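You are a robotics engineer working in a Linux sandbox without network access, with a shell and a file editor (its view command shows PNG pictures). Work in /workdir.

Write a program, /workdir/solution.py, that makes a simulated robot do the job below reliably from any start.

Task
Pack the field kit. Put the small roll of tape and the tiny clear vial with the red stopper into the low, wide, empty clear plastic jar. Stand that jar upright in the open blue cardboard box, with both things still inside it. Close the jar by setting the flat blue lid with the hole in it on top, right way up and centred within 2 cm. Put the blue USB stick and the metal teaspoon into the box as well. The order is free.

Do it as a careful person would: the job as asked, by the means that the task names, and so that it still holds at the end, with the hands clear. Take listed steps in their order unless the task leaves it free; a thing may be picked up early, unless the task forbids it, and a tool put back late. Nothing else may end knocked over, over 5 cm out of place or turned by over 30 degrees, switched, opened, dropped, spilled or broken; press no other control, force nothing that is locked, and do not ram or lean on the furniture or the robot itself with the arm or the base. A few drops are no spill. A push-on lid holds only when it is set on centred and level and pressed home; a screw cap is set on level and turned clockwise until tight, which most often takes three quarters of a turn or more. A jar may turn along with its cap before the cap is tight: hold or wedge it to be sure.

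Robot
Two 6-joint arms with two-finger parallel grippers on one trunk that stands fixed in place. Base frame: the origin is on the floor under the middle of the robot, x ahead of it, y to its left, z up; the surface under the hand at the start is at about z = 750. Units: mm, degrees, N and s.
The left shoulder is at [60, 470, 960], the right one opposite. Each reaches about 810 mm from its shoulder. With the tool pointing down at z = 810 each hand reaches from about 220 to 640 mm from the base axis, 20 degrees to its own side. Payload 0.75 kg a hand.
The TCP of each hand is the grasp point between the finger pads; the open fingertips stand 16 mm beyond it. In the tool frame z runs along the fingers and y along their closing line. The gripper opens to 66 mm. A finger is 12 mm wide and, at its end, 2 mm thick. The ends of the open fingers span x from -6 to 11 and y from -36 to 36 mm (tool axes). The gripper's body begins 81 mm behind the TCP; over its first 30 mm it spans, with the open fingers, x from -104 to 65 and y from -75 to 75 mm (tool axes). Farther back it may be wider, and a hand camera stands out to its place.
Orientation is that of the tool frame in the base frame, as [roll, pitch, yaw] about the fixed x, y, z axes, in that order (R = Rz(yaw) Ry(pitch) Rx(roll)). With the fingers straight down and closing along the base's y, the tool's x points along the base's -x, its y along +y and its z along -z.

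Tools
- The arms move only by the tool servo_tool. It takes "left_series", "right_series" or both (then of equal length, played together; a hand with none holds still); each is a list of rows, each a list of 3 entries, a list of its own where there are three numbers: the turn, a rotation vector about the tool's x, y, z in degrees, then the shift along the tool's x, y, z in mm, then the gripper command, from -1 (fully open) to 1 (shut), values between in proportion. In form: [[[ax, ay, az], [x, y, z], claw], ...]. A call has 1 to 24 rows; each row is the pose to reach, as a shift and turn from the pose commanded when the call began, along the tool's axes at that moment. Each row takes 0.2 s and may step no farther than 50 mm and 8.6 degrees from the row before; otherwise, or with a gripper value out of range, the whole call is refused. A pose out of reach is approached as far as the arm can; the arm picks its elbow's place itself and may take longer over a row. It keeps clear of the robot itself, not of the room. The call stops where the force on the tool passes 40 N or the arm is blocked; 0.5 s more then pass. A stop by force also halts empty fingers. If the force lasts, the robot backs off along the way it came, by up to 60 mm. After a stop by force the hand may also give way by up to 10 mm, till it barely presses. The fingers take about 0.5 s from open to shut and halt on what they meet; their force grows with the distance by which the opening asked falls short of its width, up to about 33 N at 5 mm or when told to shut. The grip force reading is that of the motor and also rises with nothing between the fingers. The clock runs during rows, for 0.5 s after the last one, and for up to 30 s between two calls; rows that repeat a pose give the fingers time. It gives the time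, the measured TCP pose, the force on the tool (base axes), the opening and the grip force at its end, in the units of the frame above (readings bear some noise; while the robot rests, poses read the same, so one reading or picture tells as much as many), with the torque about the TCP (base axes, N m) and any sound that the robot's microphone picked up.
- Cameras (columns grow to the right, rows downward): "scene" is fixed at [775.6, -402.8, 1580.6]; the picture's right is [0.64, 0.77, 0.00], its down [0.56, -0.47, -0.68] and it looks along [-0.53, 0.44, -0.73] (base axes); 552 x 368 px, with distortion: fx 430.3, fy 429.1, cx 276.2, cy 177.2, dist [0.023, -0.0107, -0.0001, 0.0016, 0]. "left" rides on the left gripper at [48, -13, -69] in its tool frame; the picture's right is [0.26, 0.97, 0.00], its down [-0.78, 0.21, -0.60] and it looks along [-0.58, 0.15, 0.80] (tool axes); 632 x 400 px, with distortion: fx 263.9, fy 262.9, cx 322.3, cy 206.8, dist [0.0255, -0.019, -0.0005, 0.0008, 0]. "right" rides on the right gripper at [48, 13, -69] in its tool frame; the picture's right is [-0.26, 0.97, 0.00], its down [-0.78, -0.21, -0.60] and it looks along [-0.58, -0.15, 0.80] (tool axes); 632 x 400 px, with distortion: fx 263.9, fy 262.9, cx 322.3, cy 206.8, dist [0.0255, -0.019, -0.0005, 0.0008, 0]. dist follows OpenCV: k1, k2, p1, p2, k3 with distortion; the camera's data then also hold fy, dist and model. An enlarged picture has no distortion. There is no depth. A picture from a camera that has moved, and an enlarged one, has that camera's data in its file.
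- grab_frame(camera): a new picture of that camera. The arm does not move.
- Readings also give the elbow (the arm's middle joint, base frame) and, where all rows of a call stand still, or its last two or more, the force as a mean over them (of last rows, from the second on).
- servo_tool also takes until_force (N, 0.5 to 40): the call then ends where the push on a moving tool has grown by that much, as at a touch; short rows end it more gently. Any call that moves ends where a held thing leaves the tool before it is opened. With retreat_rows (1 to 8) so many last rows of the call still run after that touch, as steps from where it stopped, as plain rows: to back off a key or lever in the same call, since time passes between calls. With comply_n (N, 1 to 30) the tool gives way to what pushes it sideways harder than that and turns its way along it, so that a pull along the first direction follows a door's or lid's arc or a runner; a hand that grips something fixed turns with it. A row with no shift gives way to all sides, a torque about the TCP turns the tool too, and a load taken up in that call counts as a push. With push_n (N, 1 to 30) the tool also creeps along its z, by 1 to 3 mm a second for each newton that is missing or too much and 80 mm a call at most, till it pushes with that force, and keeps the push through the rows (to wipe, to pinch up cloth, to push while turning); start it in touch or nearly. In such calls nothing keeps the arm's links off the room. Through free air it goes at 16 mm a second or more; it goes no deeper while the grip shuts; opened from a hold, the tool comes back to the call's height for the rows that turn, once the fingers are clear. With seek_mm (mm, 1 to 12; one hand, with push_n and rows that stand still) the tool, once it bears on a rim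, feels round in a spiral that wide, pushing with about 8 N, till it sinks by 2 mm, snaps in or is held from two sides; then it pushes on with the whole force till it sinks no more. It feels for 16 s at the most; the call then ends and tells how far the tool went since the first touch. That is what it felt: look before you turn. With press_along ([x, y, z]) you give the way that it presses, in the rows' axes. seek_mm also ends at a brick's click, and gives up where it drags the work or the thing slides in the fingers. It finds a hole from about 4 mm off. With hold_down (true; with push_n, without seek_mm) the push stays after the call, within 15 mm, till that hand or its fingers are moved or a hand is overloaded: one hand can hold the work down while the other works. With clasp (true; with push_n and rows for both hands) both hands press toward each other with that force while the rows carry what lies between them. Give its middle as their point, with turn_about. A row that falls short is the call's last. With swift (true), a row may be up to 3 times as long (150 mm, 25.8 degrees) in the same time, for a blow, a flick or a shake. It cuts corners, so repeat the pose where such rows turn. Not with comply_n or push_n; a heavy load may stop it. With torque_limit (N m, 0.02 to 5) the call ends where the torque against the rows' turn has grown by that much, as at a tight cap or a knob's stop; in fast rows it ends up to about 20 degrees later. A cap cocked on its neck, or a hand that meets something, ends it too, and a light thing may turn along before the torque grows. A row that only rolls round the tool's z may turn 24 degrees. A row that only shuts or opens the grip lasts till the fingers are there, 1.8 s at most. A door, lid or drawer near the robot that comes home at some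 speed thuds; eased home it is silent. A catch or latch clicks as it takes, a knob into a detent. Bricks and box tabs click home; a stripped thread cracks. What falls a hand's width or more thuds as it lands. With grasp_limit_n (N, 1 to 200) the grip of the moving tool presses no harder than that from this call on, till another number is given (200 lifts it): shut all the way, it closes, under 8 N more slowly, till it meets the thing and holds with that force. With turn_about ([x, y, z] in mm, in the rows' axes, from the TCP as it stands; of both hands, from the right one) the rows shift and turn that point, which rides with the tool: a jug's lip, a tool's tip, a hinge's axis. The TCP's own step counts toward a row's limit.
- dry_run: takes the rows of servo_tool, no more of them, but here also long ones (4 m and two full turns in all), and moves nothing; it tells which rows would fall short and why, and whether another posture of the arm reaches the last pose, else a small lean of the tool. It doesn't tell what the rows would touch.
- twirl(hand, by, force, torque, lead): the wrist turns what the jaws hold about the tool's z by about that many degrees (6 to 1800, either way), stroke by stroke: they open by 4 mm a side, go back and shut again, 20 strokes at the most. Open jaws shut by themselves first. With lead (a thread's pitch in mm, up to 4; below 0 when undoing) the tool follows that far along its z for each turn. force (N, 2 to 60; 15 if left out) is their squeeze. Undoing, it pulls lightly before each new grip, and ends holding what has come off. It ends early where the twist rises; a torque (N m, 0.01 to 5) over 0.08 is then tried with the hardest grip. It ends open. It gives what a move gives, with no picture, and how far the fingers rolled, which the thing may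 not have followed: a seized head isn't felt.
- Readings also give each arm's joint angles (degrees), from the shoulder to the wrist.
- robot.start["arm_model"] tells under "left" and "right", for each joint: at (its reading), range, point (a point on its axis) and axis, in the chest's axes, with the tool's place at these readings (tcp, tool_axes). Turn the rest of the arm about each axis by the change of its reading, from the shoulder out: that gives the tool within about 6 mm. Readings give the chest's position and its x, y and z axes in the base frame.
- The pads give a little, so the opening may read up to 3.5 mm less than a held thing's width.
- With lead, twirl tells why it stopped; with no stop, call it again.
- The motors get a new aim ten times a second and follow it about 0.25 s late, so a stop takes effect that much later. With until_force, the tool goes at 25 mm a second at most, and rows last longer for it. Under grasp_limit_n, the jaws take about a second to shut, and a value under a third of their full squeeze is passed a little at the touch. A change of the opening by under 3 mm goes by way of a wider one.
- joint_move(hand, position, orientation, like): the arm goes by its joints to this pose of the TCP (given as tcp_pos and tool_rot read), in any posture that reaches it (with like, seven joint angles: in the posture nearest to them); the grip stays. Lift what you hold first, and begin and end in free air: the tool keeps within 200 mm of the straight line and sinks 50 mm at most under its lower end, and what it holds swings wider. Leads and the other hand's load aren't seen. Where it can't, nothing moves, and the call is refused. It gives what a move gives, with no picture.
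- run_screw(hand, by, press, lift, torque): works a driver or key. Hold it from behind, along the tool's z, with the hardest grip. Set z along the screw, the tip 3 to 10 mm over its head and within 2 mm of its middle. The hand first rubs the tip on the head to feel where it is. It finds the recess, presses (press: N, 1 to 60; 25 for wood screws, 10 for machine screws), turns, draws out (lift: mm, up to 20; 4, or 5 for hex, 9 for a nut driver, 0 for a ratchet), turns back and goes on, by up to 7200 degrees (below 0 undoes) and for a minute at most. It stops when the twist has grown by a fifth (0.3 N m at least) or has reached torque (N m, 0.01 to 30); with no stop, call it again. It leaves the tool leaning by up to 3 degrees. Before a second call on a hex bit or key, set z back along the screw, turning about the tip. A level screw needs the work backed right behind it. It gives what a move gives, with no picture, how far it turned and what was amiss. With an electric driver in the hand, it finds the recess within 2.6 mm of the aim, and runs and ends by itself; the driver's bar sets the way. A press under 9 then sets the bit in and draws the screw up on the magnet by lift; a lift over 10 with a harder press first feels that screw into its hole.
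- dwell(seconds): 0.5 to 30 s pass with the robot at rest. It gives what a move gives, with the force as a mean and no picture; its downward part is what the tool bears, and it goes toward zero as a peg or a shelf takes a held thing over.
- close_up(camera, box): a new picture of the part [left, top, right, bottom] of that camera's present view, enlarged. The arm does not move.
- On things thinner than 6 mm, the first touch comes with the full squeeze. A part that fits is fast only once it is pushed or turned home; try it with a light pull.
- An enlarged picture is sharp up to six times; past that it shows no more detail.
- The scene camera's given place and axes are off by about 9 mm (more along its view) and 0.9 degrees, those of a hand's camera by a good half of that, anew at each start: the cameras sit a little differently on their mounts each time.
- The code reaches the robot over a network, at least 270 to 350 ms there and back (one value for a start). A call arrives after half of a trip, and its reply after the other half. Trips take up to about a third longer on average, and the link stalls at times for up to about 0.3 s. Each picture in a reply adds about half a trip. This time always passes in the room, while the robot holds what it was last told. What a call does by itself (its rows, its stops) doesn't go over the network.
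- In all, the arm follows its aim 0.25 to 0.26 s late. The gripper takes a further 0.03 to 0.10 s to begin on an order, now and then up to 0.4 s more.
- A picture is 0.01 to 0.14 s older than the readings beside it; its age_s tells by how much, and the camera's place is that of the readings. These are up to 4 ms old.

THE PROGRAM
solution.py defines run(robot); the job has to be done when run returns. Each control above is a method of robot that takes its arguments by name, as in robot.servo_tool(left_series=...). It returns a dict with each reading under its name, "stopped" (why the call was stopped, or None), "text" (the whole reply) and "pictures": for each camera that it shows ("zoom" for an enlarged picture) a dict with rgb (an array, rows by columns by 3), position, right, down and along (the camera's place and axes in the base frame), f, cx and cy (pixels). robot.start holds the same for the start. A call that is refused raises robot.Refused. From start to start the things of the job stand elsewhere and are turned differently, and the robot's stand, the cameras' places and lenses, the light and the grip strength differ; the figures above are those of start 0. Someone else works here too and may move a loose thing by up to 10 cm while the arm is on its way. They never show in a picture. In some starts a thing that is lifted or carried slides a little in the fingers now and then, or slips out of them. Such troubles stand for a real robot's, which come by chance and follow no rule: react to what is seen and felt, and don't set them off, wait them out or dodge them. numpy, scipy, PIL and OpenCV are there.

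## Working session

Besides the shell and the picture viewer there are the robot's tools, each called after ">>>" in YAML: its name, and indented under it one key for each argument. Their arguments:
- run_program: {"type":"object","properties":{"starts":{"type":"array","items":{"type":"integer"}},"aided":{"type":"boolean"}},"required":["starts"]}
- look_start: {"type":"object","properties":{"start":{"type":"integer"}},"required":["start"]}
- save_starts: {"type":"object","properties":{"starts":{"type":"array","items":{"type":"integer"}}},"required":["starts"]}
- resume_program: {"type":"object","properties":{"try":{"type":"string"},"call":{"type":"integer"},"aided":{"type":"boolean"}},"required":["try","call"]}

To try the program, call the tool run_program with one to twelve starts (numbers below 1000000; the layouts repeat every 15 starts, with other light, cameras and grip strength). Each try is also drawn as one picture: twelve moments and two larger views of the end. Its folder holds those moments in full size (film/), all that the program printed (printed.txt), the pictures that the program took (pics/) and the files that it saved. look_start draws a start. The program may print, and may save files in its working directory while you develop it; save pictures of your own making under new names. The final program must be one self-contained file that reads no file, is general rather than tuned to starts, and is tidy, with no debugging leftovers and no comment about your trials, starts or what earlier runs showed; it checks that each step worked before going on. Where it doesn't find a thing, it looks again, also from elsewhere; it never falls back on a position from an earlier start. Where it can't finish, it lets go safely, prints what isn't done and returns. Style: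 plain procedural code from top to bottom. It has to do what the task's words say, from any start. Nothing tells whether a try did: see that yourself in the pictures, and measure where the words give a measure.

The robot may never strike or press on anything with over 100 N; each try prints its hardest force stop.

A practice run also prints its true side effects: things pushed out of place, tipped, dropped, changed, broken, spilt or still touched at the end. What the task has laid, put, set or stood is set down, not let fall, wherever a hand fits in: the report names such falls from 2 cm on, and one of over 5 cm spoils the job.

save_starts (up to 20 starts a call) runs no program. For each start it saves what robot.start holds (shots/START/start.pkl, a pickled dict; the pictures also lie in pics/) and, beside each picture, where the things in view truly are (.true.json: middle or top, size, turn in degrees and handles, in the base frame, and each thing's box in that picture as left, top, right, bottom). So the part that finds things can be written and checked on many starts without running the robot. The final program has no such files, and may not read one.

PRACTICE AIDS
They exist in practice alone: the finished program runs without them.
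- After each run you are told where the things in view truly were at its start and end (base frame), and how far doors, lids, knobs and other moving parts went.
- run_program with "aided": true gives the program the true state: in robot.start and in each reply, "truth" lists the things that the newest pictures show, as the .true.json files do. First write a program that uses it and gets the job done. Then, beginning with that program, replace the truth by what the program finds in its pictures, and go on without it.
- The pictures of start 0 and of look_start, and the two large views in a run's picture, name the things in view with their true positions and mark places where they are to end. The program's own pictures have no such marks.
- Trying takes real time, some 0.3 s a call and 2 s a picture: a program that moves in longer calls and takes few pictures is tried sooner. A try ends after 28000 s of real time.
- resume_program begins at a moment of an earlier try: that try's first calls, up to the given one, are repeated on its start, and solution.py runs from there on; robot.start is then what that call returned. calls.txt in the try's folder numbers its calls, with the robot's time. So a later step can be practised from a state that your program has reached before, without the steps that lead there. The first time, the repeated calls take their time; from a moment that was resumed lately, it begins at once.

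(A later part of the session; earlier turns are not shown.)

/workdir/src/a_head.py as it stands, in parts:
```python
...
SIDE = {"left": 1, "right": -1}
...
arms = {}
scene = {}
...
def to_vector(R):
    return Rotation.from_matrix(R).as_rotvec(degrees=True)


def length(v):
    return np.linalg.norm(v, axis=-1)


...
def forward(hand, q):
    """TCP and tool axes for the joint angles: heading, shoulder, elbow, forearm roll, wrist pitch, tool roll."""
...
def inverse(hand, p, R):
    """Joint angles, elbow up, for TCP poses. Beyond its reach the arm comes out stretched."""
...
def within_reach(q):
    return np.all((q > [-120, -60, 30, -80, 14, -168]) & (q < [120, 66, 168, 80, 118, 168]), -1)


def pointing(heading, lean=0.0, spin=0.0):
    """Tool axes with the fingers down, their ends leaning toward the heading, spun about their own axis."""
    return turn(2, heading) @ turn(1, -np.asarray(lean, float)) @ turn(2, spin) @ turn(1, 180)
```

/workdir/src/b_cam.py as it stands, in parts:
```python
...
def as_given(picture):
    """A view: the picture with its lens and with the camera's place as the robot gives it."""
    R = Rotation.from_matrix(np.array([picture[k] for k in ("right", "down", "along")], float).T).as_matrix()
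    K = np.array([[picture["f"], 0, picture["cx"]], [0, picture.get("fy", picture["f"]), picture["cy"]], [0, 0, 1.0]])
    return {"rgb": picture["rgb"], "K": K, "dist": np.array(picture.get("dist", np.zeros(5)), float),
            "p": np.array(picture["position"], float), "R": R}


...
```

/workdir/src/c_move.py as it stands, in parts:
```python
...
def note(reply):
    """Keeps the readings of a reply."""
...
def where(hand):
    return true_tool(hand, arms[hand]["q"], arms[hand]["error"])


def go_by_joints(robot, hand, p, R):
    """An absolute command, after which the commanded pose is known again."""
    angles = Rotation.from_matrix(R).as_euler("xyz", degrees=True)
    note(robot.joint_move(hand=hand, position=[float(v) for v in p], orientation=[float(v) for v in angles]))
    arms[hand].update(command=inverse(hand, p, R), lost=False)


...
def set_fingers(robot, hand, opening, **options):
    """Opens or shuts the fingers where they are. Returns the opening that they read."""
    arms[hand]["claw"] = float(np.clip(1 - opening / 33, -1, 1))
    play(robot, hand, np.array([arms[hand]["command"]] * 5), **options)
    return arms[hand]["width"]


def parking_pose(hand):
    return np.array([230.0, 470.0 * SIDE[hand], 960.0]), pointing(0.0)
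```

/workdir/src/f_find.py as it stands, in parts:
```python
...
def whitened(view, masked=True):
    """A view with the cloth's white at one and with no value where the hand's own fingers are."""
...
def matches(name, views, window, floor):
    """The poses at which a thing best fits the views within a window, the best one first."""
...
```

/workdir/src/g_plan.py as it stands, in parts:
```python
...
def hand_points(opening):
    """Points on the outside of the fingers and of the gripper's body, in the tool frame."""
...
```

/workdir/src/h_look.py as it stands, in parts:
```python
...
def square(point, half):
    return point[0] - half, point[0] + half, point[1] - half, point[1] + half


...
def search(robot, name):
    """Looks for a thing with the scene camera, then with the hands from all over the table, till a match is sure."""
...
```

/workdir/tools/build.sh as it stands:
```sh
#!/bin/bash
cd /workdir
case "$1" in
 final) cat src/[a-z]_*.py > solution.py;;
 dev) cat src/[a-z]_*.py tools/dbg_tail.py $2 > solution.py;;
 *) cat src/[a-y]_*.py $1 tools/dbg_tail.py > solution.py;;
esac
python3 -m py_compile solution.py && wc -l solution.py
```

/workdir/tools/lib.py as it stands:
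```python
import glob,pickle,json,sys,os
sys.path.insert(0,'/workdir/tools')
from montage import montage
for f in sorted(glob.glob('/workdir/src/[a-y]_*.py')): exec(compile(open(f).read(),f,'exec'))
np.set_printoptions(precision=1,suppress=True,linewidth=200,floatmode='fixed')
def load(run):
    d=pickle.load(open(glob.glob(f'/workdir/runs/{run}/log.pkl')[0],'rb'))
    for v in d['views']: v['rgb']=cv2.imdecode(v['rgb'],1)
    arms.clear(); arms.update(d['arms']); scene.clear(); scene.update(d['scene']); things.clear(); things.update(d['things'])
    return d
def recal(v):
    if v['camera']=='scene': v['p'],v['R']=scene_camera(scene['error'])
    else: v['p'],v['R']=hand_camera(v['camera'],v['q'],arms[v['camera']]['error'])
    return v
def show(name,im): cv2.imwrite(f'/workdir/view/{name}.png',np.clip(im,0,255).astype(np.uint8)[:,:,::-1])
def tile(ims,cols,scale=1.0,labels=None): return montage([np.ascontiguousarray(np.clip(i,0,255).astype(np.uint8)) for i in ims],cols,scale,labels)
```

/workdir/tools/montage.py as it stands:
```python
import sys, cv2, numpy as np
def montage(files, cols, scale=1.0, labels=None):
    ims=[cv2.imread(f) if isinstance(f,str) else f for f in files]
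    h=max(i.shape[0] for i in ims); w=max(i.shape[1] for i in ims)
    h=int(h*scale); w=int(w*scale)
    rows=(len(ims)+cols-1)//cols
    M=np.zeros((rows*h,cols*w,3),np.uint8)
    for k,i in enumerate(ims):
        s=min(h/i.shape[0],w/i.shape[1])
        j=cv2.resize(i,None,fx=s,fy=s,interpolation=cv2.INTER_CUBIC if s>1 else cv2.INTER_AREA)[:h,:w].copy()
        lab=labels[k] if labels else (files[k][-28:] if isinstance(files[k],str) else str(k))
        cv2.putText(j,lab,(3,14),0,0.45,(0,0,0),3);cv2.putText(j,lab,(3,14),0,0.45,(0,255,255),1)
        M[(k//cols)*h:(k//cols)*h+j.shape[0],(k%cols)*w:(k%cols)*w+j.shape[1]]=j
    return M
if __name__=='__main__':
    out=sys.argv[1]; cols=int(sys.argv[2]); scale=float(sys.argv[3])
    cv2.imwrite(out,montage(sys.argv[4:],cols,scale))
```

```bash
cd /workdir/runs && sed -n '/pack spoon/,/pack stick/p' 008_start33/trace.txt | head -14; echo ===34; sed -n '/pack stick/,/pack jar/p' 008_start34/trace.txt; echo ===37; sed -n '/pack spoon/,/pack stick/p;/pack tape/,/pack vial/p' 008_start37/trace.txt
```

```text
> pack spoon call 61
 plan spoon = cost 1 right lean 0 [ 293.2 -178.2  750.0] -> [402.4 -13.3 752.0] 
 sighted spoon = 0.65 [ 293.5 -178.8  750.0] y329 d[ 0.2 -0.5  0.0] v31
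 lower right = True w32.3 miss[1.2 0.0 0.2]
 sighted spoon = None  v32
 pick_up spoon right = False w66.0
> pack spoon call 73
 plan spoon = cost 1 right lean 0 [ 293.5 -178.8  750.0] -> [402.4 -13.3 752.0] 
 sighted spoon = 0.65 [ 293.0 -178.2  750.0] y329 d[-0.5  0.5  0.0] v33
 lower right = True w31.9 miss[-0.9 -0.4 -0.3]
 sighted spoon = 0.37 [ 293.8 -179.0  750.0] y328 d[ 0.8 -0.8  0.0] v34
 lower right = True w31.9 miss[1.0 0.3 0.1]
 pick_up spoon right = True w5.2
 sighted box = 0.64 [404.3  14.5 750.0] y86 d[ 0.1 -0.1  0.0] v35
===34
> pack stick call 90
 plan stick = cost 15 left lean -20 [303.5  45.2 750.0] -> [388.3 -92.1 752.0] 
 sighted stick = 0.87 [302.8  45.2 750.0] y201 d[-0.8  0.0  0.0] v32
 lower left = True w41.6 miss[-0.6  0.0 -0.6]
 sighted stick = None  v33
 pick_up stick left = False w65.8
> pack stick call 102
 plan stick = cost 15 left lean -20 [302.8  45.2 750.0] -> [388.3 -92.1 752.0] 
 sighted stick = None  v34
 forget stick = None 
 pick_up stick left = False w65.8
> pack stick call 106
 > search stick call 106
  sighted_anywhere stick = 0.88 [362.2  35.0 750.0] y216 
 search stick = True 
 plan stick = cost 15 left lean -20 [362.2  35.0 750.0] -> [388.3 -92.1 752.0] 
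 sighted stick = 0.87 [361.5  35.0 750.0] y216 d[-0.8  0.0  0.0] v42
 lower left = True w42.1 miss[-0.7  0.0  1.4]
 sighted stick = 0.87 [361.5  35.0 750.0] y217 d[0.0 0.0 0.0] v43
 lower left = True w42.0 miss[-1.6  0.9 -1.6]
 pick_up stick left = True w17.0
 sighted box = 0.67 [328.0 -68.7 750.0] y0 d[-0.1 -0.1  0.0] v44
 sighted stick = 0.78 [386.6 -91.8 823.4] y322 d[-0.2  1.0  0.0] v45
 lower left = True w17.0 miss[-0.6  0.2 -0.7]
 let_go left = None w66.1
 take_home left = True 
 sighted stick = 0.89 [386.9 -91.8 752.0] y324 d[-0.8  0.0  0.8] v46
> pack jar call 145
===37
> pack spoon call 57
 plan spoon = cost 542 right lean -20 [ 157.5 -145.2  750.0] -> [364.6 -76.3 752.0] 
 plan spoon = cost 546 right lean -15 [ 157.5 -145.2  750.0] -> [260.0  75.0 750.0] 
 sighted spoon = None  v28
 forget spoon = None 
 pick_up spoon right = False w65.9
> pack spoon call 61
 > search spoon call 61
  sighted_anywhere spoon = 0.55 [157.5 -82.8 750.0] y85 
  sighted_anywhere spoon = 0.70 [ 321.2 -217.0  750.0] y207 
 search spoon = True 
 plan spoon = cost 4 right lean 0 [ 321.2 -217.0  750.0] -> [368.6 -62.4 752.0] 
 sighted spoon = 0.73 [ 321.0 -216.0  750.0] y206 d[-0.2  1.0  0.0] v37
 lower right = True w32.2 miss[ 0.5  0.9 -0.5]
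 sighted spoon = 0.51 [ 320.2 -217.5  750.0] y205 d[-0.8 -1.5  0.0] v38
 lower right = True w32.2 miss[-0.7  0.1 -0.2]
 pick_up spoon right = True w4.9
 sighted box = 0.79 [341.8 -71.0 750.0] y18 d[-0.1 -0.1  0.0] v39
 sighted spoon = None  v40
 lower right = True w4.9 miss[0.1 0.9 0.8]
 let_go right = None w66.1
 take_home right = True 
 sighted spoon = 1.14 [369.5 -60.5 752.0] y235 d[ 0.8  1.0 -0.7] v41
> pack stick call 104
> pack tape call 180
 plan tape = cost 37 left lean 0 [277.5 334.5 750.0] -> [289.8 -81.8 766.0] 
 sighted tape = 0.58 [276.8 334.5 750.0] y0 d[-0.8  0.0  0.0] v52
 lower left = True w26.4 miss[ 1.1 -0.3 -0.6]
 sighted tape = None  v53
 pick_up tape left = False w65.6
> pack tape call 193
 plan tape = cost 37 left lean 0 [276.8 334.5 750.0] -> [289.8 -81.8 766.0] 
 sighted tape = None  v54
 forget tape = None 
 pick_up tape left = False w65.6
> pack tape call 196
 > search tape call 196
  sighted_anywhere tape = 0.75 [356.2 310.2 750.0] y0 
 search tape = True 
 plan tape = cost 37 left lean 0 [356.2 310.2 750.0] -> [289.8 -81.8 766.0] 
 sighted tape = 0.63 [356.2 310.0 750.0] y0 d[ 0.0 -0.2  0.0] v62
 lower left = True w26.6 miss[0.8 0.4 0.2]
 sighted tape = 0.64 [356.0 310.0 750.0] y0 d[-0.2  0.0  0.0] v63
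 lower left = True w26.6 miss[ 1.3 -0.2 -0.1]
 pick_up tape left = True w9.2
 sighted jar = 0.63 [292.0 -75.3 752.0] y0 d[0.2 0.5 0.0] v64
 sighted box = 0.74 [342.0 -71.0 750.0] y18 d[ 0.1 -0.1  0.0] v65
 sighted tape = None  v66
 lower left = True w9.1 miss[ 0.2 -1.1  3.3]
 let_go left = None w66.1
 take_home left = True 
 sighted jar = 0.79 [290.8 -73.8 752.0] y0 d[-1.2  1.5  0.0] v67
 sighted tape = 1.05 [289.0 -81.5 756.0] y0 d[ -1.2   1.0 -13.4] v67
> pack vial call 241
```

```bash
cd /workdir/runs && grep "^ lower" 008_start36/trace.txt | head -20; cd ../tools; cat > calls.py <<'EOF'
import pickle,re,sys
d=pickle.load(open(f'/workdir/runs/{sys.argv[1]}/log.pkl','rb')); h=sys.argv[2]
for i in range(int(sys.argv[3])-1,int(sys.argv[4])):
    t=d['log'][i][2]
    print(i+1,d['log'][i][0],' '.join(re.findall(h+r'_(?:tcp_pos|tool_rot|force|grip_width|joint angles): ([^\n]*)',t)), [l[:110] for l in t.split('\n') if 'heard' in l or 'stopped' in l or 'short' in l])
print(d['arms'][h]['lag'].round(2), d['arms'][h]['error'].round(1))
EOF
python3 calls.py 008_start36 right 56 69; python3 calls.py 008_start36 left 334 349
cat > t22.py <<'EOF'
from lib import *
for run in sorted(glob.glob('../runs/00[78]_*')):
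    d=load(run.split('/')[-1]); out=[]
    for v in d['views']:
        if v['camera']!='scene' and 28<v['width']<36 and 'spoon' in v['things'] and length(v['tools'][v['camera']][0][0]-v['things']['spoon']['at'])<60:
            at=v['things']['spoon']['at']; s=''
            for masked in (True,False):
                ms=[m for m in matches('spoon',[whitened(v,masked)],square(at,115),at[2])]
                g=[m for m in ms if length(m['at']-at)<8]; b=[m for m in ms if length(m['at']-at)>25]
                s+=' %.2f/%.2f'%(g[0]['score'] if g else 0,b[0]['score'] if b else 0)
            out.append('v%d'%v['n']+s)
    print(run[-7:],out[:4])
EOF
python3 t22.py
```

```text
 lower right = False w32.0 miss[-8.1 13.8 55.7]
 lower right = False w32.3 miss[-7.9 15.2 57.3]
 lower right = False w31.9 miss[-4.8 26.8 50.3]
 lower right = False w31.9 miss[-6.9 22.7 65.1]
 lower right = False w31.7 miss[-7.6 22.1 64.7]
 lower right = False w31.4 miss[-7.1 22.5 65.0]
 lower right = False w32.0 miss[-7.5 23.3 65.0]
 lower right = False w32.0 miss[-7.5 22.5 64.8]
 lower right = False w41.6 miss[-15.9  22.2  48.2]
 lower right = False w42.6 miss[-16.2  21.5  48.0]
 lower right = False w42.0 miss[-16.4  20.1  26.7]
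 lower right = False w41.8 miss[-15.9  21.5  48.1]
 lower right = False w41.9 miss[-16.0  21.1  47.3]
 lower right = False w41.5 miss[-14.6  22.9  49.9]
 lower right = False w41.8 miss[-15.8  21.7  47.8]
 lower right = False w41.5 miss[-15.8  21.8  48.6]
 lower left = True w22.2 miss[-0.5  0.3  0.3]
 lower left = True w22.2 miss[-0.2 -0.1  1.9]
 lower left = True w2.8 miss[ 0.8 -0.6  3.1]
 lower left = True w26.4 miss[ 0.4 -0.7  0.3]
56 servo_tool [198.1, -297.1, 853.7] [-179.6, -6.8, 116.6] [1.0, 2.9, -5.5] 66.0 [45.4, -10.6, 0.0, 146.1, 9.7, 43.1, 101.7] []
57 grab_frame  []
58 servo_tool [201.1, -302.0, 851.7] [-179.8, -7.0, 116.7] [5.1, 6.8, 1.7] 66.0 [43.9, -10.6, 0.0, 146.7, 10.0, 42.5, 99.8] ["right hand out of reach, approached as far as the arm can: row 1 (row 1: the arm would meet the robot's body; "]
59 servo_tool [201.2, -302.4, 851.6] [-179.8, -7.0, 116.6] [-0.6, 0.0, 0.3] 32.0 [43.8, -10.6, 0.0, 146.7, 10.0, 42.5, 99.8] []
60 servo_tool [198.9, -304.6, 859.3] [-179.8, -6.9, 116.5] [-5.4, -7.0, -1.9] 32.0 [43.8, -12.7, 0.0, 146.6, 9.5, 44.6, 100.6] []
61 servo_tool [198.3, -304.7, 857.6] [-179.1, -6.7, 116.2] [-3.1, -2.8, -6.8] 32.0 [43.9, -12.0, 0.0, 146.4, 9.5, 44.8, 100.9] []
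62 servo_tool [199.2, -304.0, 857.9] [-179.3, -6.8, 116.5] [0.7, 1.0, -6.6] 32.0 [43.9, -12.0, 0.0, 146.3, 9.6, 44.7, 100.5] []
63 servo_tool [199.2, -304.2, 857.8] [-179.2, -6.8, 116.3] [-0.5, 0.2, -6.9] 32.0 [43.8, -12.0, 0.0, 146.3, 9.6, 44.8, 100.6] []
64 servo_tool [199.7, -304.6, 849.9] [-179.2, -6.7, 116.4] [-0.4, 1.6, -3.8] 32.0 [43.6, -10.4, 0.0, 146.9, 9.9, 42.7, 99.9] []
65 servo_tool [199.4, -304.3, 849.4] [-179.1, -6.7, 116.5] [2.1, -0.6, -6.6] 32.0 [43.8, -10.2, 0.0, 146.8, 9.9, 42.6, 99.9] []
66 servo_tool [198.9, -305.3, 848.4] [-179.0, -6.5, 116.1] [2.6, -0.3, -8.3] 32.0 [43.9, -10.2, 0.0, 147.1, 9.7, 42.5, 100.6] []
67 servo_tool [198.9, -304.8, 848.8] [-179.0, -6.6, 116.5] [0.9, 0.4, -7.2] 32.0 [43.9, -10.2, 0.0, 147.0, 9.8, 42.6, 100.1] []
68 servo_tool [192.3, -289.9, 870.4] [-179.5, -6.9, 117.0] [-3.8, -4.9, -3.9] 32.0 [47.8, -13.3, 0.0, 144.3, 9.1, 47.3, 104.7] []
69 servo_tool [192.1, -289.4, 870.5] [-179.6, -6.9, 117.5] [-3.5, -4.1, 0.8] 66.0 [47.9, -13.3, 0.0, 144.3, 9.1, 47.3, 104.3] []
[[-0.09  0.18 -0.04 -0.08 -0.15 -0.15]
 [ 0.17  2.2   0.75  0.1   0.15  0.33]] [ 0.6  0.3 -0.2 -2.2 -0.4  4.1 -0.1  1.4 -0.2 -0.2 -0.2 -1.6  0.5 -3.5
  0.4 -0.4 -0.2]
334 servo_tool [223.2, 274.4, 776.7] [-178.5, 11.1, 55.2] [0.6, 1.4, -2.9] 9.1 [41.4, 11.8, 0.0, 141.9, 23.9, 28.6, -104.9] []
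335 servo_tool [223.9, 270.5, 858.1] [180.0, 11.9, 54.2] [-5.0, 4.3, 1.3] 9.1 [41.5, -4.3, 0.0, 138.8, 16.6, 45.6, -96.1] []
336 servo_tool [224.6, -122.0, 841.3] [-176.4, 8.9, 86.3] [-11.3, 35.0, -1.5] 9.1 [72.3, 60.4, 0.0, 33.0, 6.6, 79.7, -22.4] []
337 servo_tool [225.0, -124.6, 840.7] [-176.7, 8.7, 86.7] [6.5, -20.2, -1.5] 9.1 [72.5, 61.9, 0.0, 30.2, 6.2, 81.0, -21.7] []
338 grab_frame  []
339 close_up  []
340 grab_frame  []
341 servo_tool [225.5, -125.8, 840.8] [-176.9, 9.1, 86.7] [-7.0, 24.8, -2.7] 9.1 [72.5, 61.7, 0.0, 30.5, 6.2, 80.4, -21.7] []
342 servo_tool [225.3, -123.3, 803.5] [-176.6, 8.3, 86.9] [-1.7, 5.2, -5.9] 9.1 [72.5, 63.7, 0.0, 33.7, 6.2, 76.1, -22.0] []
343 servo_tool [226.0, -124.8, 809.8] [-177.0, 9.1, 87.0] [6.9, -21.5, 1.4] 9.1 [72.5, 62.6, 0.0, 34.7, 6.2, 75.3, -22.0] ['stopped in row 5 (left hand): the force on the tool passed its limit at 40 N (the readings are from after the ']
344 servo_tool [225.6, -124.6, 791.3] [-176.8, 9.1, 87.0] [-8.0, 25.5, -1.3] 9.1 [72.4, 64.0, 0.0, 35.6, 6.4, 73.2, -22.3] []
345 servo_tool [226.3, -125.9, 793.5] [-177.0, 9.4, 87.0] [7.8, -22.0, -0.2] 9.1 [72.4, 64.0, 0.0, 35.2, 6.4, 73.2, -22.3] []
346 servo_tool [226.1, -124.5, 782.5] [-176.9, 9.2, 87.1] [-9.0, 27.8, -0.5] 9.1 [72.4, 64.4, 0.0, 36.4, 6.4, 71.9, -22.4] []
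347 servo_tool [226.1, -125.8, 786.0] [-176.9, 9.3, 87.1] [-4.5, 15.8, -0.2] 15.2 [72.4, 64.4, 0.0, 35.7, 6.4, 72.3, -22.3] []
348 servo_tool [224.6, -126.7, 857.6] [-176.8, 9.3, 86.4] [-6.4, 22.8, -3.3] 15.2 [72.6, 61.9, 0.0, 27.1, 6.3, 83.6, -21.7] []
349 servo_tool [224.2, -126.5, 856.6] [-176.8, 9.2, 86.4] [6.3, -20.7, 2.2] 66.0 [72.6, 61.9, 0.0, 27.2, 6.3, 83.5, -21.6] []
[[-0.16  0.43  0.03  0.01 -0.54  0.02]
 [ 0.08  2.88  1.34  0.13  0.32  0.01]] [-1.2 -0.7 -0.2  3.1 -1.1  1.   0.1 -1.7 -0.4  0.2  0.8 -3.6  5.7 -0.6
 -0.  -0.  -0. ]
start30 ['v29 0.60/0.52 0.55/0.52']
start31 ['v32 0.64/0.47 0.66/0.47']
start32 ['v27 0.00/0.53 0.60/0.49', 'v29 0.00/0.53 0.00/0.51', 'v31 0.00/0.53 0.61/0.50', 'v33 0.00/0.53 0.62/0.50']
start33 ['v32 0.00/0.43 0.35/0.41', 'v34 0.00/0.46 0.36/0.39']
start34 ['v28 0.77/0.53 0.64/0.41']
start35 ['v29 0.71/0.53 0.69/0.38']
start36 []
start37 ['v38 0.51/0.53 0.53/0.51']
```

```bash
cd /workdir && python3 - <<'EOF'
import pickle,glob
d=pickle.load(open('runs/008_start36/log.pkl','rb'))
print(d['log'][57][2][:900])
for r in sorted(glob.glob('runs/00[5-8]*/log.pkl')):
    L=pickle.load(open(r,'rb'))['log']
    n=[(i+1,l[:140]) for i,e in enumerate(L) for l in e[2].split('\n') if 'out of reach' in l or 'fall' in l]
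    if n: print(r,len(n),n[:3])
EOF
cat > tools/exp7.py <<'EOF'
def _say(*a): pass
def run(robot):
    view = as_given(robot.start["pictures"]["scene"])
    scene.update(view=view, p=view["p"], R=view["R"], error=np.zeros(6), pairs=[])
    for hand in SIDE:
        arms[hand] = {"error": np.zeros(17), "tips": None, "lag": np.zeros((2,6)), "claw": -1.0, "held": None}
    note(robot.start)
    for hand in SIDE: go_by_joints(robot, hand, *parking_pose(hand))
    hand='right'; rng=np.random.default_rng(0); out=[]
    q0=arms[hand]['command']; p0,R0=forward(hand,q0)
    first=True
    while len(out)<700:
        p=np.array([rng.uniform(165,290),rng.uniform(-480,-40),rng.choice([768,850,900])])
        R=pointing(rng.uniform(-180,180),rng.uniform(-25,25))
        q=inverse(hand,p,R)
        if not within_reach(q): continue
        qh=inverse(hand,np.array([330,p[1],930.]),R)
        if not within_reach(qh): continue
        qs=np.vstack([np.linspace(q0,qh,6)[1:],q])
        ps,Rs=forward(hand,qs)
        rows=[[to_vector(R0.T@R_).tolist(),((p_-p0)@R0).tolist(),-1.0] for p_,R_ in zip(ps,Rs)]
        r=robot.dry_run(right_series=rows)
        if first or ('body' in r['text'] and not any('body' in o[3] for o in out)): print({k:v for k,v in r.items() if k!='pictures'})
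        first=False
        out.append((p,R,q,r['text']))
    import pickle; pickle.dump(out,open('dry.pkl','wb'))
EOF
tools/build.sh tools/exp7.py
```

```text
time_s: 192.0
left_tcp_pos: [225.3, 463.5, 962.6]
left_tool_rot: [-176.8, -0.4, -177.2]
left_force: [-0.1, -0.3, 0.6]
left_moment: [-0.01, -0.01, 0.01]
left_grip_width: 65.6
left_gripper_force: 0.1
left_joint angles: [-1.7, -35.1, 0.0, 140.1, 3.3, 75.4, 0.2]
left_elbow: [-64.9, 467.9, 1239.3]
right_tcp_pos: [201.1, -302.0, 851.7]
right_tool_rot: [-179.8, -7.0, 116.7]
right_force: [5.1, 6.8, 1.7]
right_moment: [-0.27, 0.22, 0.1]
right_grip_width: 66.0
right_gripper_force: 0.1
right_joint angles: [43.9, -10.6, 0.0, 146.7, 10.0, 42.5, 99.8]
right_elbow: [61.2, -470.0, 1265.5]
right hand out of reach, approached as far as the arm can: row 1 (row 1: the arm would meet the robot's body; short by 9.0 mm and 1.0 degrees)
right joints allow a turn about the tool's z of: [70.0, 0.0]
chest position: [0.1, 0.0, 960.0]
chest axes: [[1.0, 0.0, 0.0], [0.0, 1.0, 0.0], [0.0, 0.0, 1.0]]
runs/008_start36/log.pkl 7 [(58, "right hand out of reach, approached as far as the arm can: row 1 (row 1: the arm would meet the robot's body; short by 9.0 mm and 1.0 degree"), (72, "right hand out of reach, approached as far as the arm can: row 2 (row 2: the arm would meet the robot's body; short by 9.0 mm and 0.0 degree"), (92, "right hand out of reach, approached as far as the arm can: row 3 (row 3: the arm would meet the robot's body; short by 12.0 mm and 0.0 degre")]
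1348 solution.py
```

>>> run_program:
  starts: [36]
  aided: true

```text
start 36: the program ran to its end; ended at 243 s after 702 calls; force stops 0; side effects: none; picture: runs/009_start36/film.png
truly, at the start (base frame, mm): tape roll middle [234.0, 261.0, 759.0], turned -41.0 degrees; collecting jar middle [565.0, 132.0, 778.0], turned -90.0 degrees; kit box inside top [277.0, -144.0, 752.0], turned -2.0 degrees; jar lid middle [264.0, 108.0, 757.0], turned -141.0 degrees; usb stick middle [424.0, -42.0, 754.0], turned 79.0 degrees; open kit box middle [277.0, -144.0, 776.0], turned -2.0 degrees; teaspoon middle [207.0, -314.0, 757.0], turned -66.0 degrees; sponge middle [505.0, -720.0, 766.0]
truly, at the end (base frame, mm): tape roll middle [234.0, 261.0, 759.0], turned -41.0 degrees; collecting jar middle [565.0, 132.0, 778.0], turned -90.0 degrees; kit box inside top [277.0, -144.0, 752.0], turned -2.0 degrees; jar lid middle [264.0, 108.0, 757.0], turned -141.0 degrees; usb stick middle [424.0, -42.0, 754.0], turned 79.0 degrees; open kit box middle [277.0, -144.0, 776.0], turned -2.0 degrees; teaspoon middle [207.0, -314.0, 757.0], turned -66.0 degrees; sponge middle [505.0, -720.0, 766.0]; porcelain sand sachet middle [525.0, 211.0, 758.0]; small bag middle [600.0, 333.0, 753.0], turned -94.0 degrees
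6 (row 5: joint 6 at its end (1 is at the shoulder); short by 15.0 mm and 40.0 degrees; no clear posture reaches the last pose from here; it does with the tool turned by [-13.0, 6.0, -3.0] degrees about the base axes)
!! 674 right hand would fall short row 6 (row 6: the arm would meet the robot's body; short by 10.0 mm and 0.0 degrees; no clear posture reaches the last pose from here; it does with the tool turned by [2.0, 14.0, -5.0] degrees about the base axes)
!! 676 right hand would fall short row 6 (row 6: the arm would meet the robot's body; short by 46.0 mm and 0.0 degrees; no clear posture reaches the last pose from here)
!! 679 right hand would fall short row 6 (row 6: the arm would meet the robot's body; short by 3.0 mm and 0.0 degrees; no clear posture reaches the last pose from here; it does with the tool turned by [-4.0, 14.0, 3.0] degrees about the base axes)
!! 688 right hand would fall short row 6 (row 6: the arm would meet the robot's body; short by 35.0 mm and 0.0 degrees; no clear posture reaches the last pose from here; it does with the tool turned by [-1.0, 29.0, 6.0] degrees about the base axes)
!! 689 right hand would fall short row 6 (row 6: the arm would meet the robot's body; short by 60.0 mm and 0.0 degrees; no clear posture reaches the last pose from here)
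!! 690 right hand would fall short row 6 (row 6: the arm would meet the robot's body; short by 35.0 mm and 0.0 degrees; no clear posture reaches the last pose from here)
!! 691 right hand would fall short row 5, 6 (row 5: joint 6 at its end (1 is at the shoulder); short by 9.0 mm and 23.0 degrees; another posture of the arm reaches the last pose)
!! 692 right hand would fall short row 6 (row 6: the arm would meet the robot's body; short by 6.0 mm and 0.0 degrees; no clear posture reaches the last pose from here; it does with the tool turned by [-14.0, 0.0, -4.0] degrees about the base axes)
!! 695 right hand would fall short row 5, 6 (row 5: joint 6 at its end (1 is at the shoulder); short by 9.0 mm and 31.0 degrees; no clear posture reaches the last pose from here; it does with the tool turned by [14.0, 5.0, -4.0] degrees about the base axes)
!! 696 right hand would fall short row 6 (row 6: the arm would meet the robot's body; short by 63.0 mm and 0.0 degrees; no clear posture reaches the last pose from here)
!! 701 right hand would fall short row 6 (row 6: the arm would meet the robot's body; short by 15.0 mm and 0.0 degrees; no clear posture reaches the last pose from here)
```

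```bash
cd /workdir/tools && head -c 1200 ../runs/009_start36/printed.txt; cat > t23.py <<'EOF'
from lib import *
import re
out=pickle.load(open('../runs/009_start36/dry.pkl','rb'))
rows=[]
for p,R,q,t in out:
    l=[x for x in t.split('\n') if 'fall short' in x]
    if l and 'body' not in l[0]: continue
    if l and 'row 6 (' not in l[0]: continue
    s=float(re.search(r'short by ([\d.]+)',l[0]).group(1)) if l else -1
    rows.append((p,R,q,s))
print(len(rows),sum(r[3]>=0 for r in rows))
im=np.full((900,1350,3),255,np.uint8)
for k,z in enumerate((768,850,900)):
    for p,R,q,s in rows:
        if p[2]!=z: continue
        f=lambda p:(int(450*k+(p[0]-60)*1.8),int((p[1]+500)*1.8))
        b=p-R[:,2]*100
        c=(255,0,0) if s>=0 else (0,160,0)
        cv2.circle(im,f(p),3,c,-1); cv2.line(im,f(p),f(b),c,1); 
        if s>=0: cv2.putText(im,'%d'%s,f(p),0,0.4,(0,0,0))
show('a',im)
pickle.dump(rows,open('../view/dryrows.pkl','wb'))
EOF
python3 t23.py
```

```text
!! 3 right hand would fall short row 5, 6 (row 5: joint 6 at its end (1 is at the shoulder); short by 4.0 mm and 18.0 degrees; another posture of the arm reaches the last pose)
{'stopped': None, 'text': 'right hand would fall short: row 5, 6 (row 5: joint 6 at its end (1 is at the shoulder); short by 4.0 mm and 18.0 degrees; another posture of the arm reaches the last pose)', 'right hand would fall short': 'row 5, 6 (row 5: joint 6 at its end (1 is at the shoulder); short by 4.0 mm and 18.0 degrees; another posture of the arm reaches the last pose)', 'truth': [{'name': 'tape roll', 'centre': [234.0, 261.0, 759.0], 'size': [43.0, 43.0, 18.0], 'yaw': -41.0, 'tilt': 0, 'foot_top_z': [750.0, 768.0]}, {'name': 'collecting jar', 'centre': [565.0, 132.0, 778.0], 'size': [72.0, 72.0, 50.0], 'yaw': -90.0, 'tilt': 0, 'foot_top_z':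 [753.0, 803.0]}, {'name': 'kit box inside', 'top': [277.0, -144.0, 752.0], 'size': [188.0, 108.0], 'yaw': -2.0}, {'name': 'jar lid', 'centre': [264.0, 108.0, 757.0], 'size': [76.0, 76.0, 15.0], 'yaw': -141.0, 'tilt': 0, 'foot_top_z': [750.0, 765.0]}, {'name': 'usb stick', 'centre': [424.0, -42.0, 754.0], 'size': [58.0, 18.0, 9.0], 'yaw': 79.0, 'tilt': 0, 'foot_top_638 173
```

View /workdir/view/a.png

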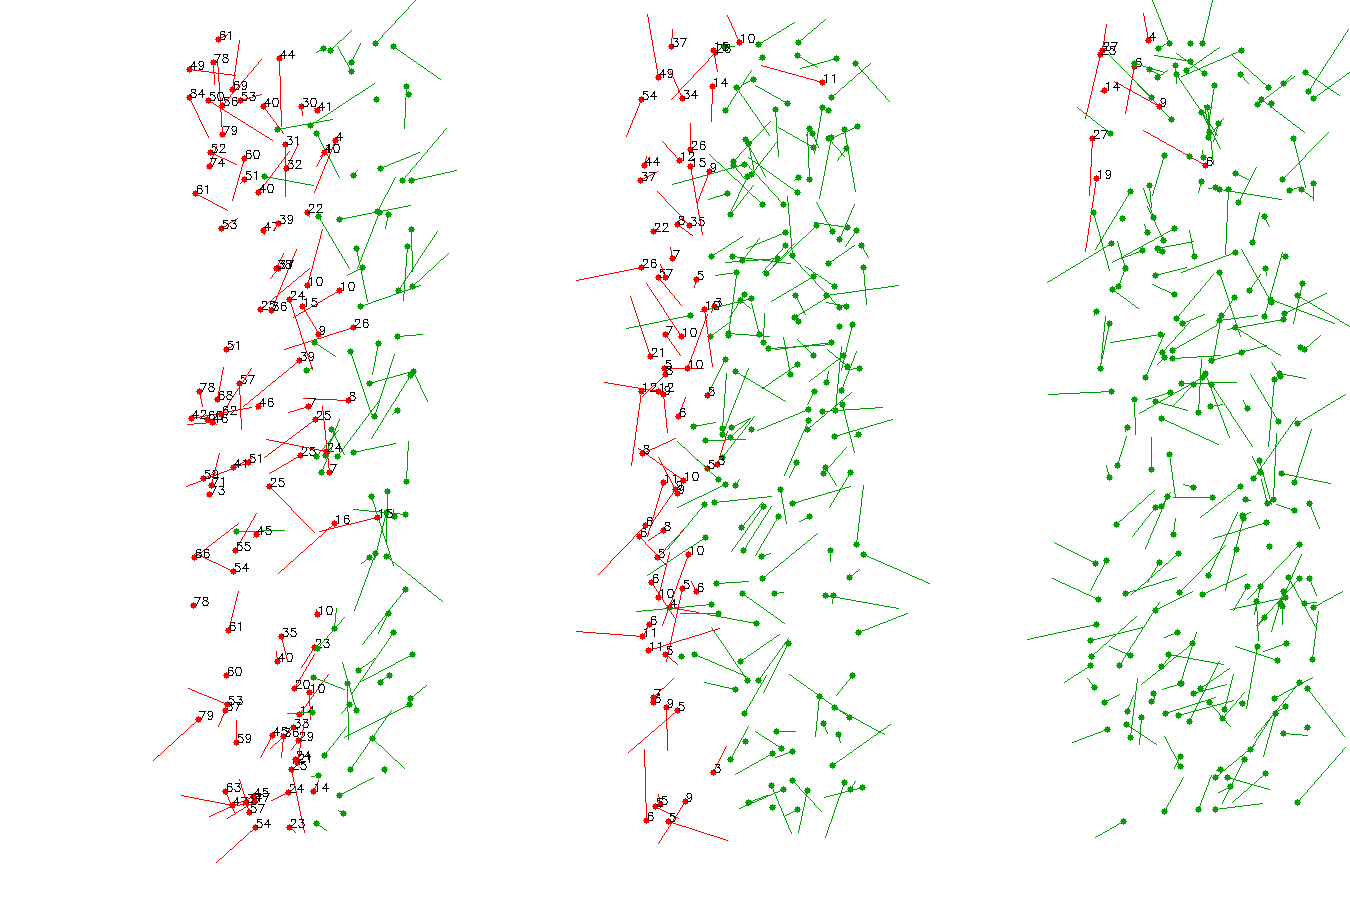

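```bash
cd /workdir/tools && cat > t24.py <<'EOF'
from lib import *
from scipy.optimize import differential_evolution
rows=pickle.load(open('../view/dryrows.pkl','rb'))
P=np.array([r[0] for r in rows]); R=np.array([r[1] for r in rows]); S=np.array([r[3] for r in rows]); bad=S>=0
def gap_to(pts,X0,Z0,r,Z1):
    a,b=pts[...,0]-X0,pts[...,2]-Z0
    g=np.where((a>0)&(b>0),np.hypot(a,b),np.maximum(a,b))
    a,b=length(pts[...,:2]-[60,-470])-r,pts[...,2]-Z1
    return np.minimum(g,np.where((a>0)&(b>0),np.hypot(a,b),np.maximum(a,b))).min(1)
def box(x0,x1,y,z0,z1):
    return np.array([[x,s,z] for x in np.linspace(x0,x1,4) for s in np.linspace(-y,y,4) for z in np.linspace(z0,z1,6)])
def model(v):
    H=np.vstack([box(-v[0],v[1],v[2],-81,v[3]),box(-v[4],v[5],v[6],-v[7],-v[8])])
    return gap_to(P[:,None]+H@np.swapaxes(R,1,2),v[9],v[10],v[11],v[12])
def loss(v):
    g=model(v); return np.sum(np.logaddexp(0,np.where(bad,g,-g)/2))
for w in (66,20):
  pts=P[:,None]+hand_points(w)@np.swapaxes(R,1,2)
  g=gap_to(pts,155,838,75,1000)
  print(w,'bad gaps',np.sort(g[bad])[-12:],'good gaps',np.sort(g[~bad])[:12])
res=differential_evolution(loss,[(0,60),(0,60),(10,80),(0,30),(20,120),(20,120),(20,100),(81,160),(20,90),(140,190),(820,870),(40,130),(850,1100)],maxiter=60,popsize=8,seed=0,polish=False)
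g=model(res.x); print(res.x,res.fun,'bad',np.sort(g[bad])[-8:],'good',np.sort(g[~bad])[:8])
EOF
time python3 t24.py
```

```text
66 bad gaps [11.6 11.8 12.2 12.4 12.6 12.7 12.8 13.8 13.9 14.1 14.8 17.9] good gaps [-45.8 -40.3 -36.0 -35.3 -33.9 -33.9 -24.6 -24.0 -23.6 -19.5 -19.0 -18.5]
20 bad gaps [15.9 16.8 17.9 19.0 19.7 21.4 23.7 27.9 28.0 30.9 30.9 33.5] good gaps [-45.8 -40.3 -36.0 -35.3 -33.9 -33.9 -24.6 -24.0 -23.6 -19.5 -19.0 -18.5]
[ 17.7  18.5  68.3   9.3 104.1  71.3  21.8  96.6  80.5 164.9 839.9  79.0 945.4] 81.40056417284478 bad [1.1 1.8 2.0 2.5 2.6 5.0 5.5 5.7] good [-6.6 -5.6 -5.4 -4.9 -4.5 -4.5 -4.3 -4.1]
real	1m37.285s
user	1m12.745s
sys	0m23.675s
```

```bash
cd /workdir && cat > tools/exp8.py <<'EOF'
def _say(*a): pass
def run(robot):
    robot=robot.r
    view = as_given(robot.start["pictures"]["scene"])
    scene.update(view=view, p=view["p"], R=view["R"], error=np.zeros(6), pairs=[])
    for hand in SIDE:
        arms[hand] = {"error": np.zeros(17), "tips": None, "lag": np.zeros((2,6)), "claw": -1.0, "held": None}
    note(robot.start)
    go_by_joints(robot, 'left', *parking_pose('left'))
    hand='right'; out=[]
    go_by_joints(robot, hand, np.array([330,-200,880.]), pointing(45.))
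    q0=arms[hand]['command']; p0,R0=forward(hand,q0)
    def ok(p,R,claw):
        q=inverse(hand,p,R); qh=inverse(hand,np.array([300,p[1],880.]),R)
        ps,Rs=forward(hand,np.vstack([np.linspace(q0,qh,4)[1:],q]))
        rows=[[to_vector(R0.T@R_).tolist(),((p_-p0)@R0).tolist(),claw] for p_,R_ in zip(ps,Rs)]
        return 'body' not in robot.dry_run(right_series=rows)['text']
    for actual,asked in ((66,66),(66,10),(10,10),(32,32)):
        set_fingers(robot,hand,actual)
        for z in (768,790,815,845):
            line=[]
            for heading in (0,45,90,135,180):
                if (actual,asked) in((66,10),(32,32)) and z!=768: continue
                lo,hi=150,280; R=pointing(float(heading))
                for _ in range(6):
                    m=(lo+hi)/2
                    if ok(np.array([m,-200,z]),R,1-asked/33): hi=m
                    else: lo=m
                line.append(round(hi)); out.append((actual,asked,z,heading,hi))
            if line: print(actual,asked,z,line)
    import pickle; pickle.dump(out,open('dry.pkl','wb'))
EOF
tools/build.sh tools/exp8.py
```

```text
1353 solution.py
```

>>> run_program:
  starts: [36]
  aided: true

```text
start 36: the program ran to its end; ended at 114 s after 306 calls; force stops 0; side effects: none; picture: runs/010_start36/film.png
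truly, at the start (base frame, mm): tape roll middle [234.0, 261.0, 759.0], turned -41.0 degrees; collecting jar middle [565.0, 132.0, 778.0], turned -90.0 degrees; kit box inside top [277.0, -144.0, 752.0], turned -2.0 degrees; jar lid middle [264.0, 108.0, 757.0], turned -141.0 degrees; usb stick middle [424.0, -42.0, 754.0], turned 79.0 degrees; open kit box middle [277.0, -144.0, 776.0], turned -2.0 degrees; teaspoon middle [207.0, -314.0, 757.0], turned -66.0 degrees; sponge middle [505.0, -720.0, 766.0]
truly, at the end (base frame, mm): tape roll middle [234.0, 261.0, 759.0], turned -41.0 degrees; collecting jar middle [565.0, 132.0, 778.0], turned -90.0 degrees; kit box inside top [277.0, -144.0, 752.0], turned -2.0 degrees; jar lid middle [264.0, 108.0, 757.0], turned -141.0 degrees; usb stick middle [424.0, -42.0, 754.0], turned 79.0 degrees; open kit box middle [277.0, -144.0, 776.0], turned -2.0 degrees; teaspoon middle [207.0, -314.0, 757.0], turned -66.0 degrees; foam disc middle [533.0, -64.0, 767.0], turned 83.0 degrees; filter tube middle [548.0, -66.0, 769.0], turned 83.0 degrees; filter pad middle [543.0, -65.0, 764.0], turned 84.0 degrees; enamel dish middle [600.0, -153.0, 756.0], turned -90.0 degrees; filter tube middle [599.0, -72.0, 769.0], turned 83.0 degrees; quartz sand sachet middle [541.0, -1.0, 759.0]; salt jar clasp middle [659.0, -220.0, 782.0], turned to 155.0 degrees (shut 0.0, open 155.0); filter tube middle [613.0, -14.0, 769.0], turned -39.0 degrees; salt jar middle [685.0, -185.0, 777.0], turned 53.0 degrees
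truly, parts that move: salt jar clasp turns from 0 (shut) to 155 (open) degrees: 155 at the start, 155 to 155 on the way, 155 at the end
66 66 768 [205, 239, 237, 237, 205]
66 66 790 [203, 237, 237, 235, 201]
66 66 815 [193, 223, 227, 221, 191]
66 66 845 [187, 211, 213, 203, 180]
66 10 768 [205, 239, 237, 237, 205]
10 10 768 [205, 219, 209, 217, 205]
10 10 790 [203, 217, 207, 215, 201]
10 10 815 [193, 203, 199, 201, 191]
10 10 845 [187, 189, 185, 185, 180]
32 32 768 [205, 227, 221, 225, 205]
```

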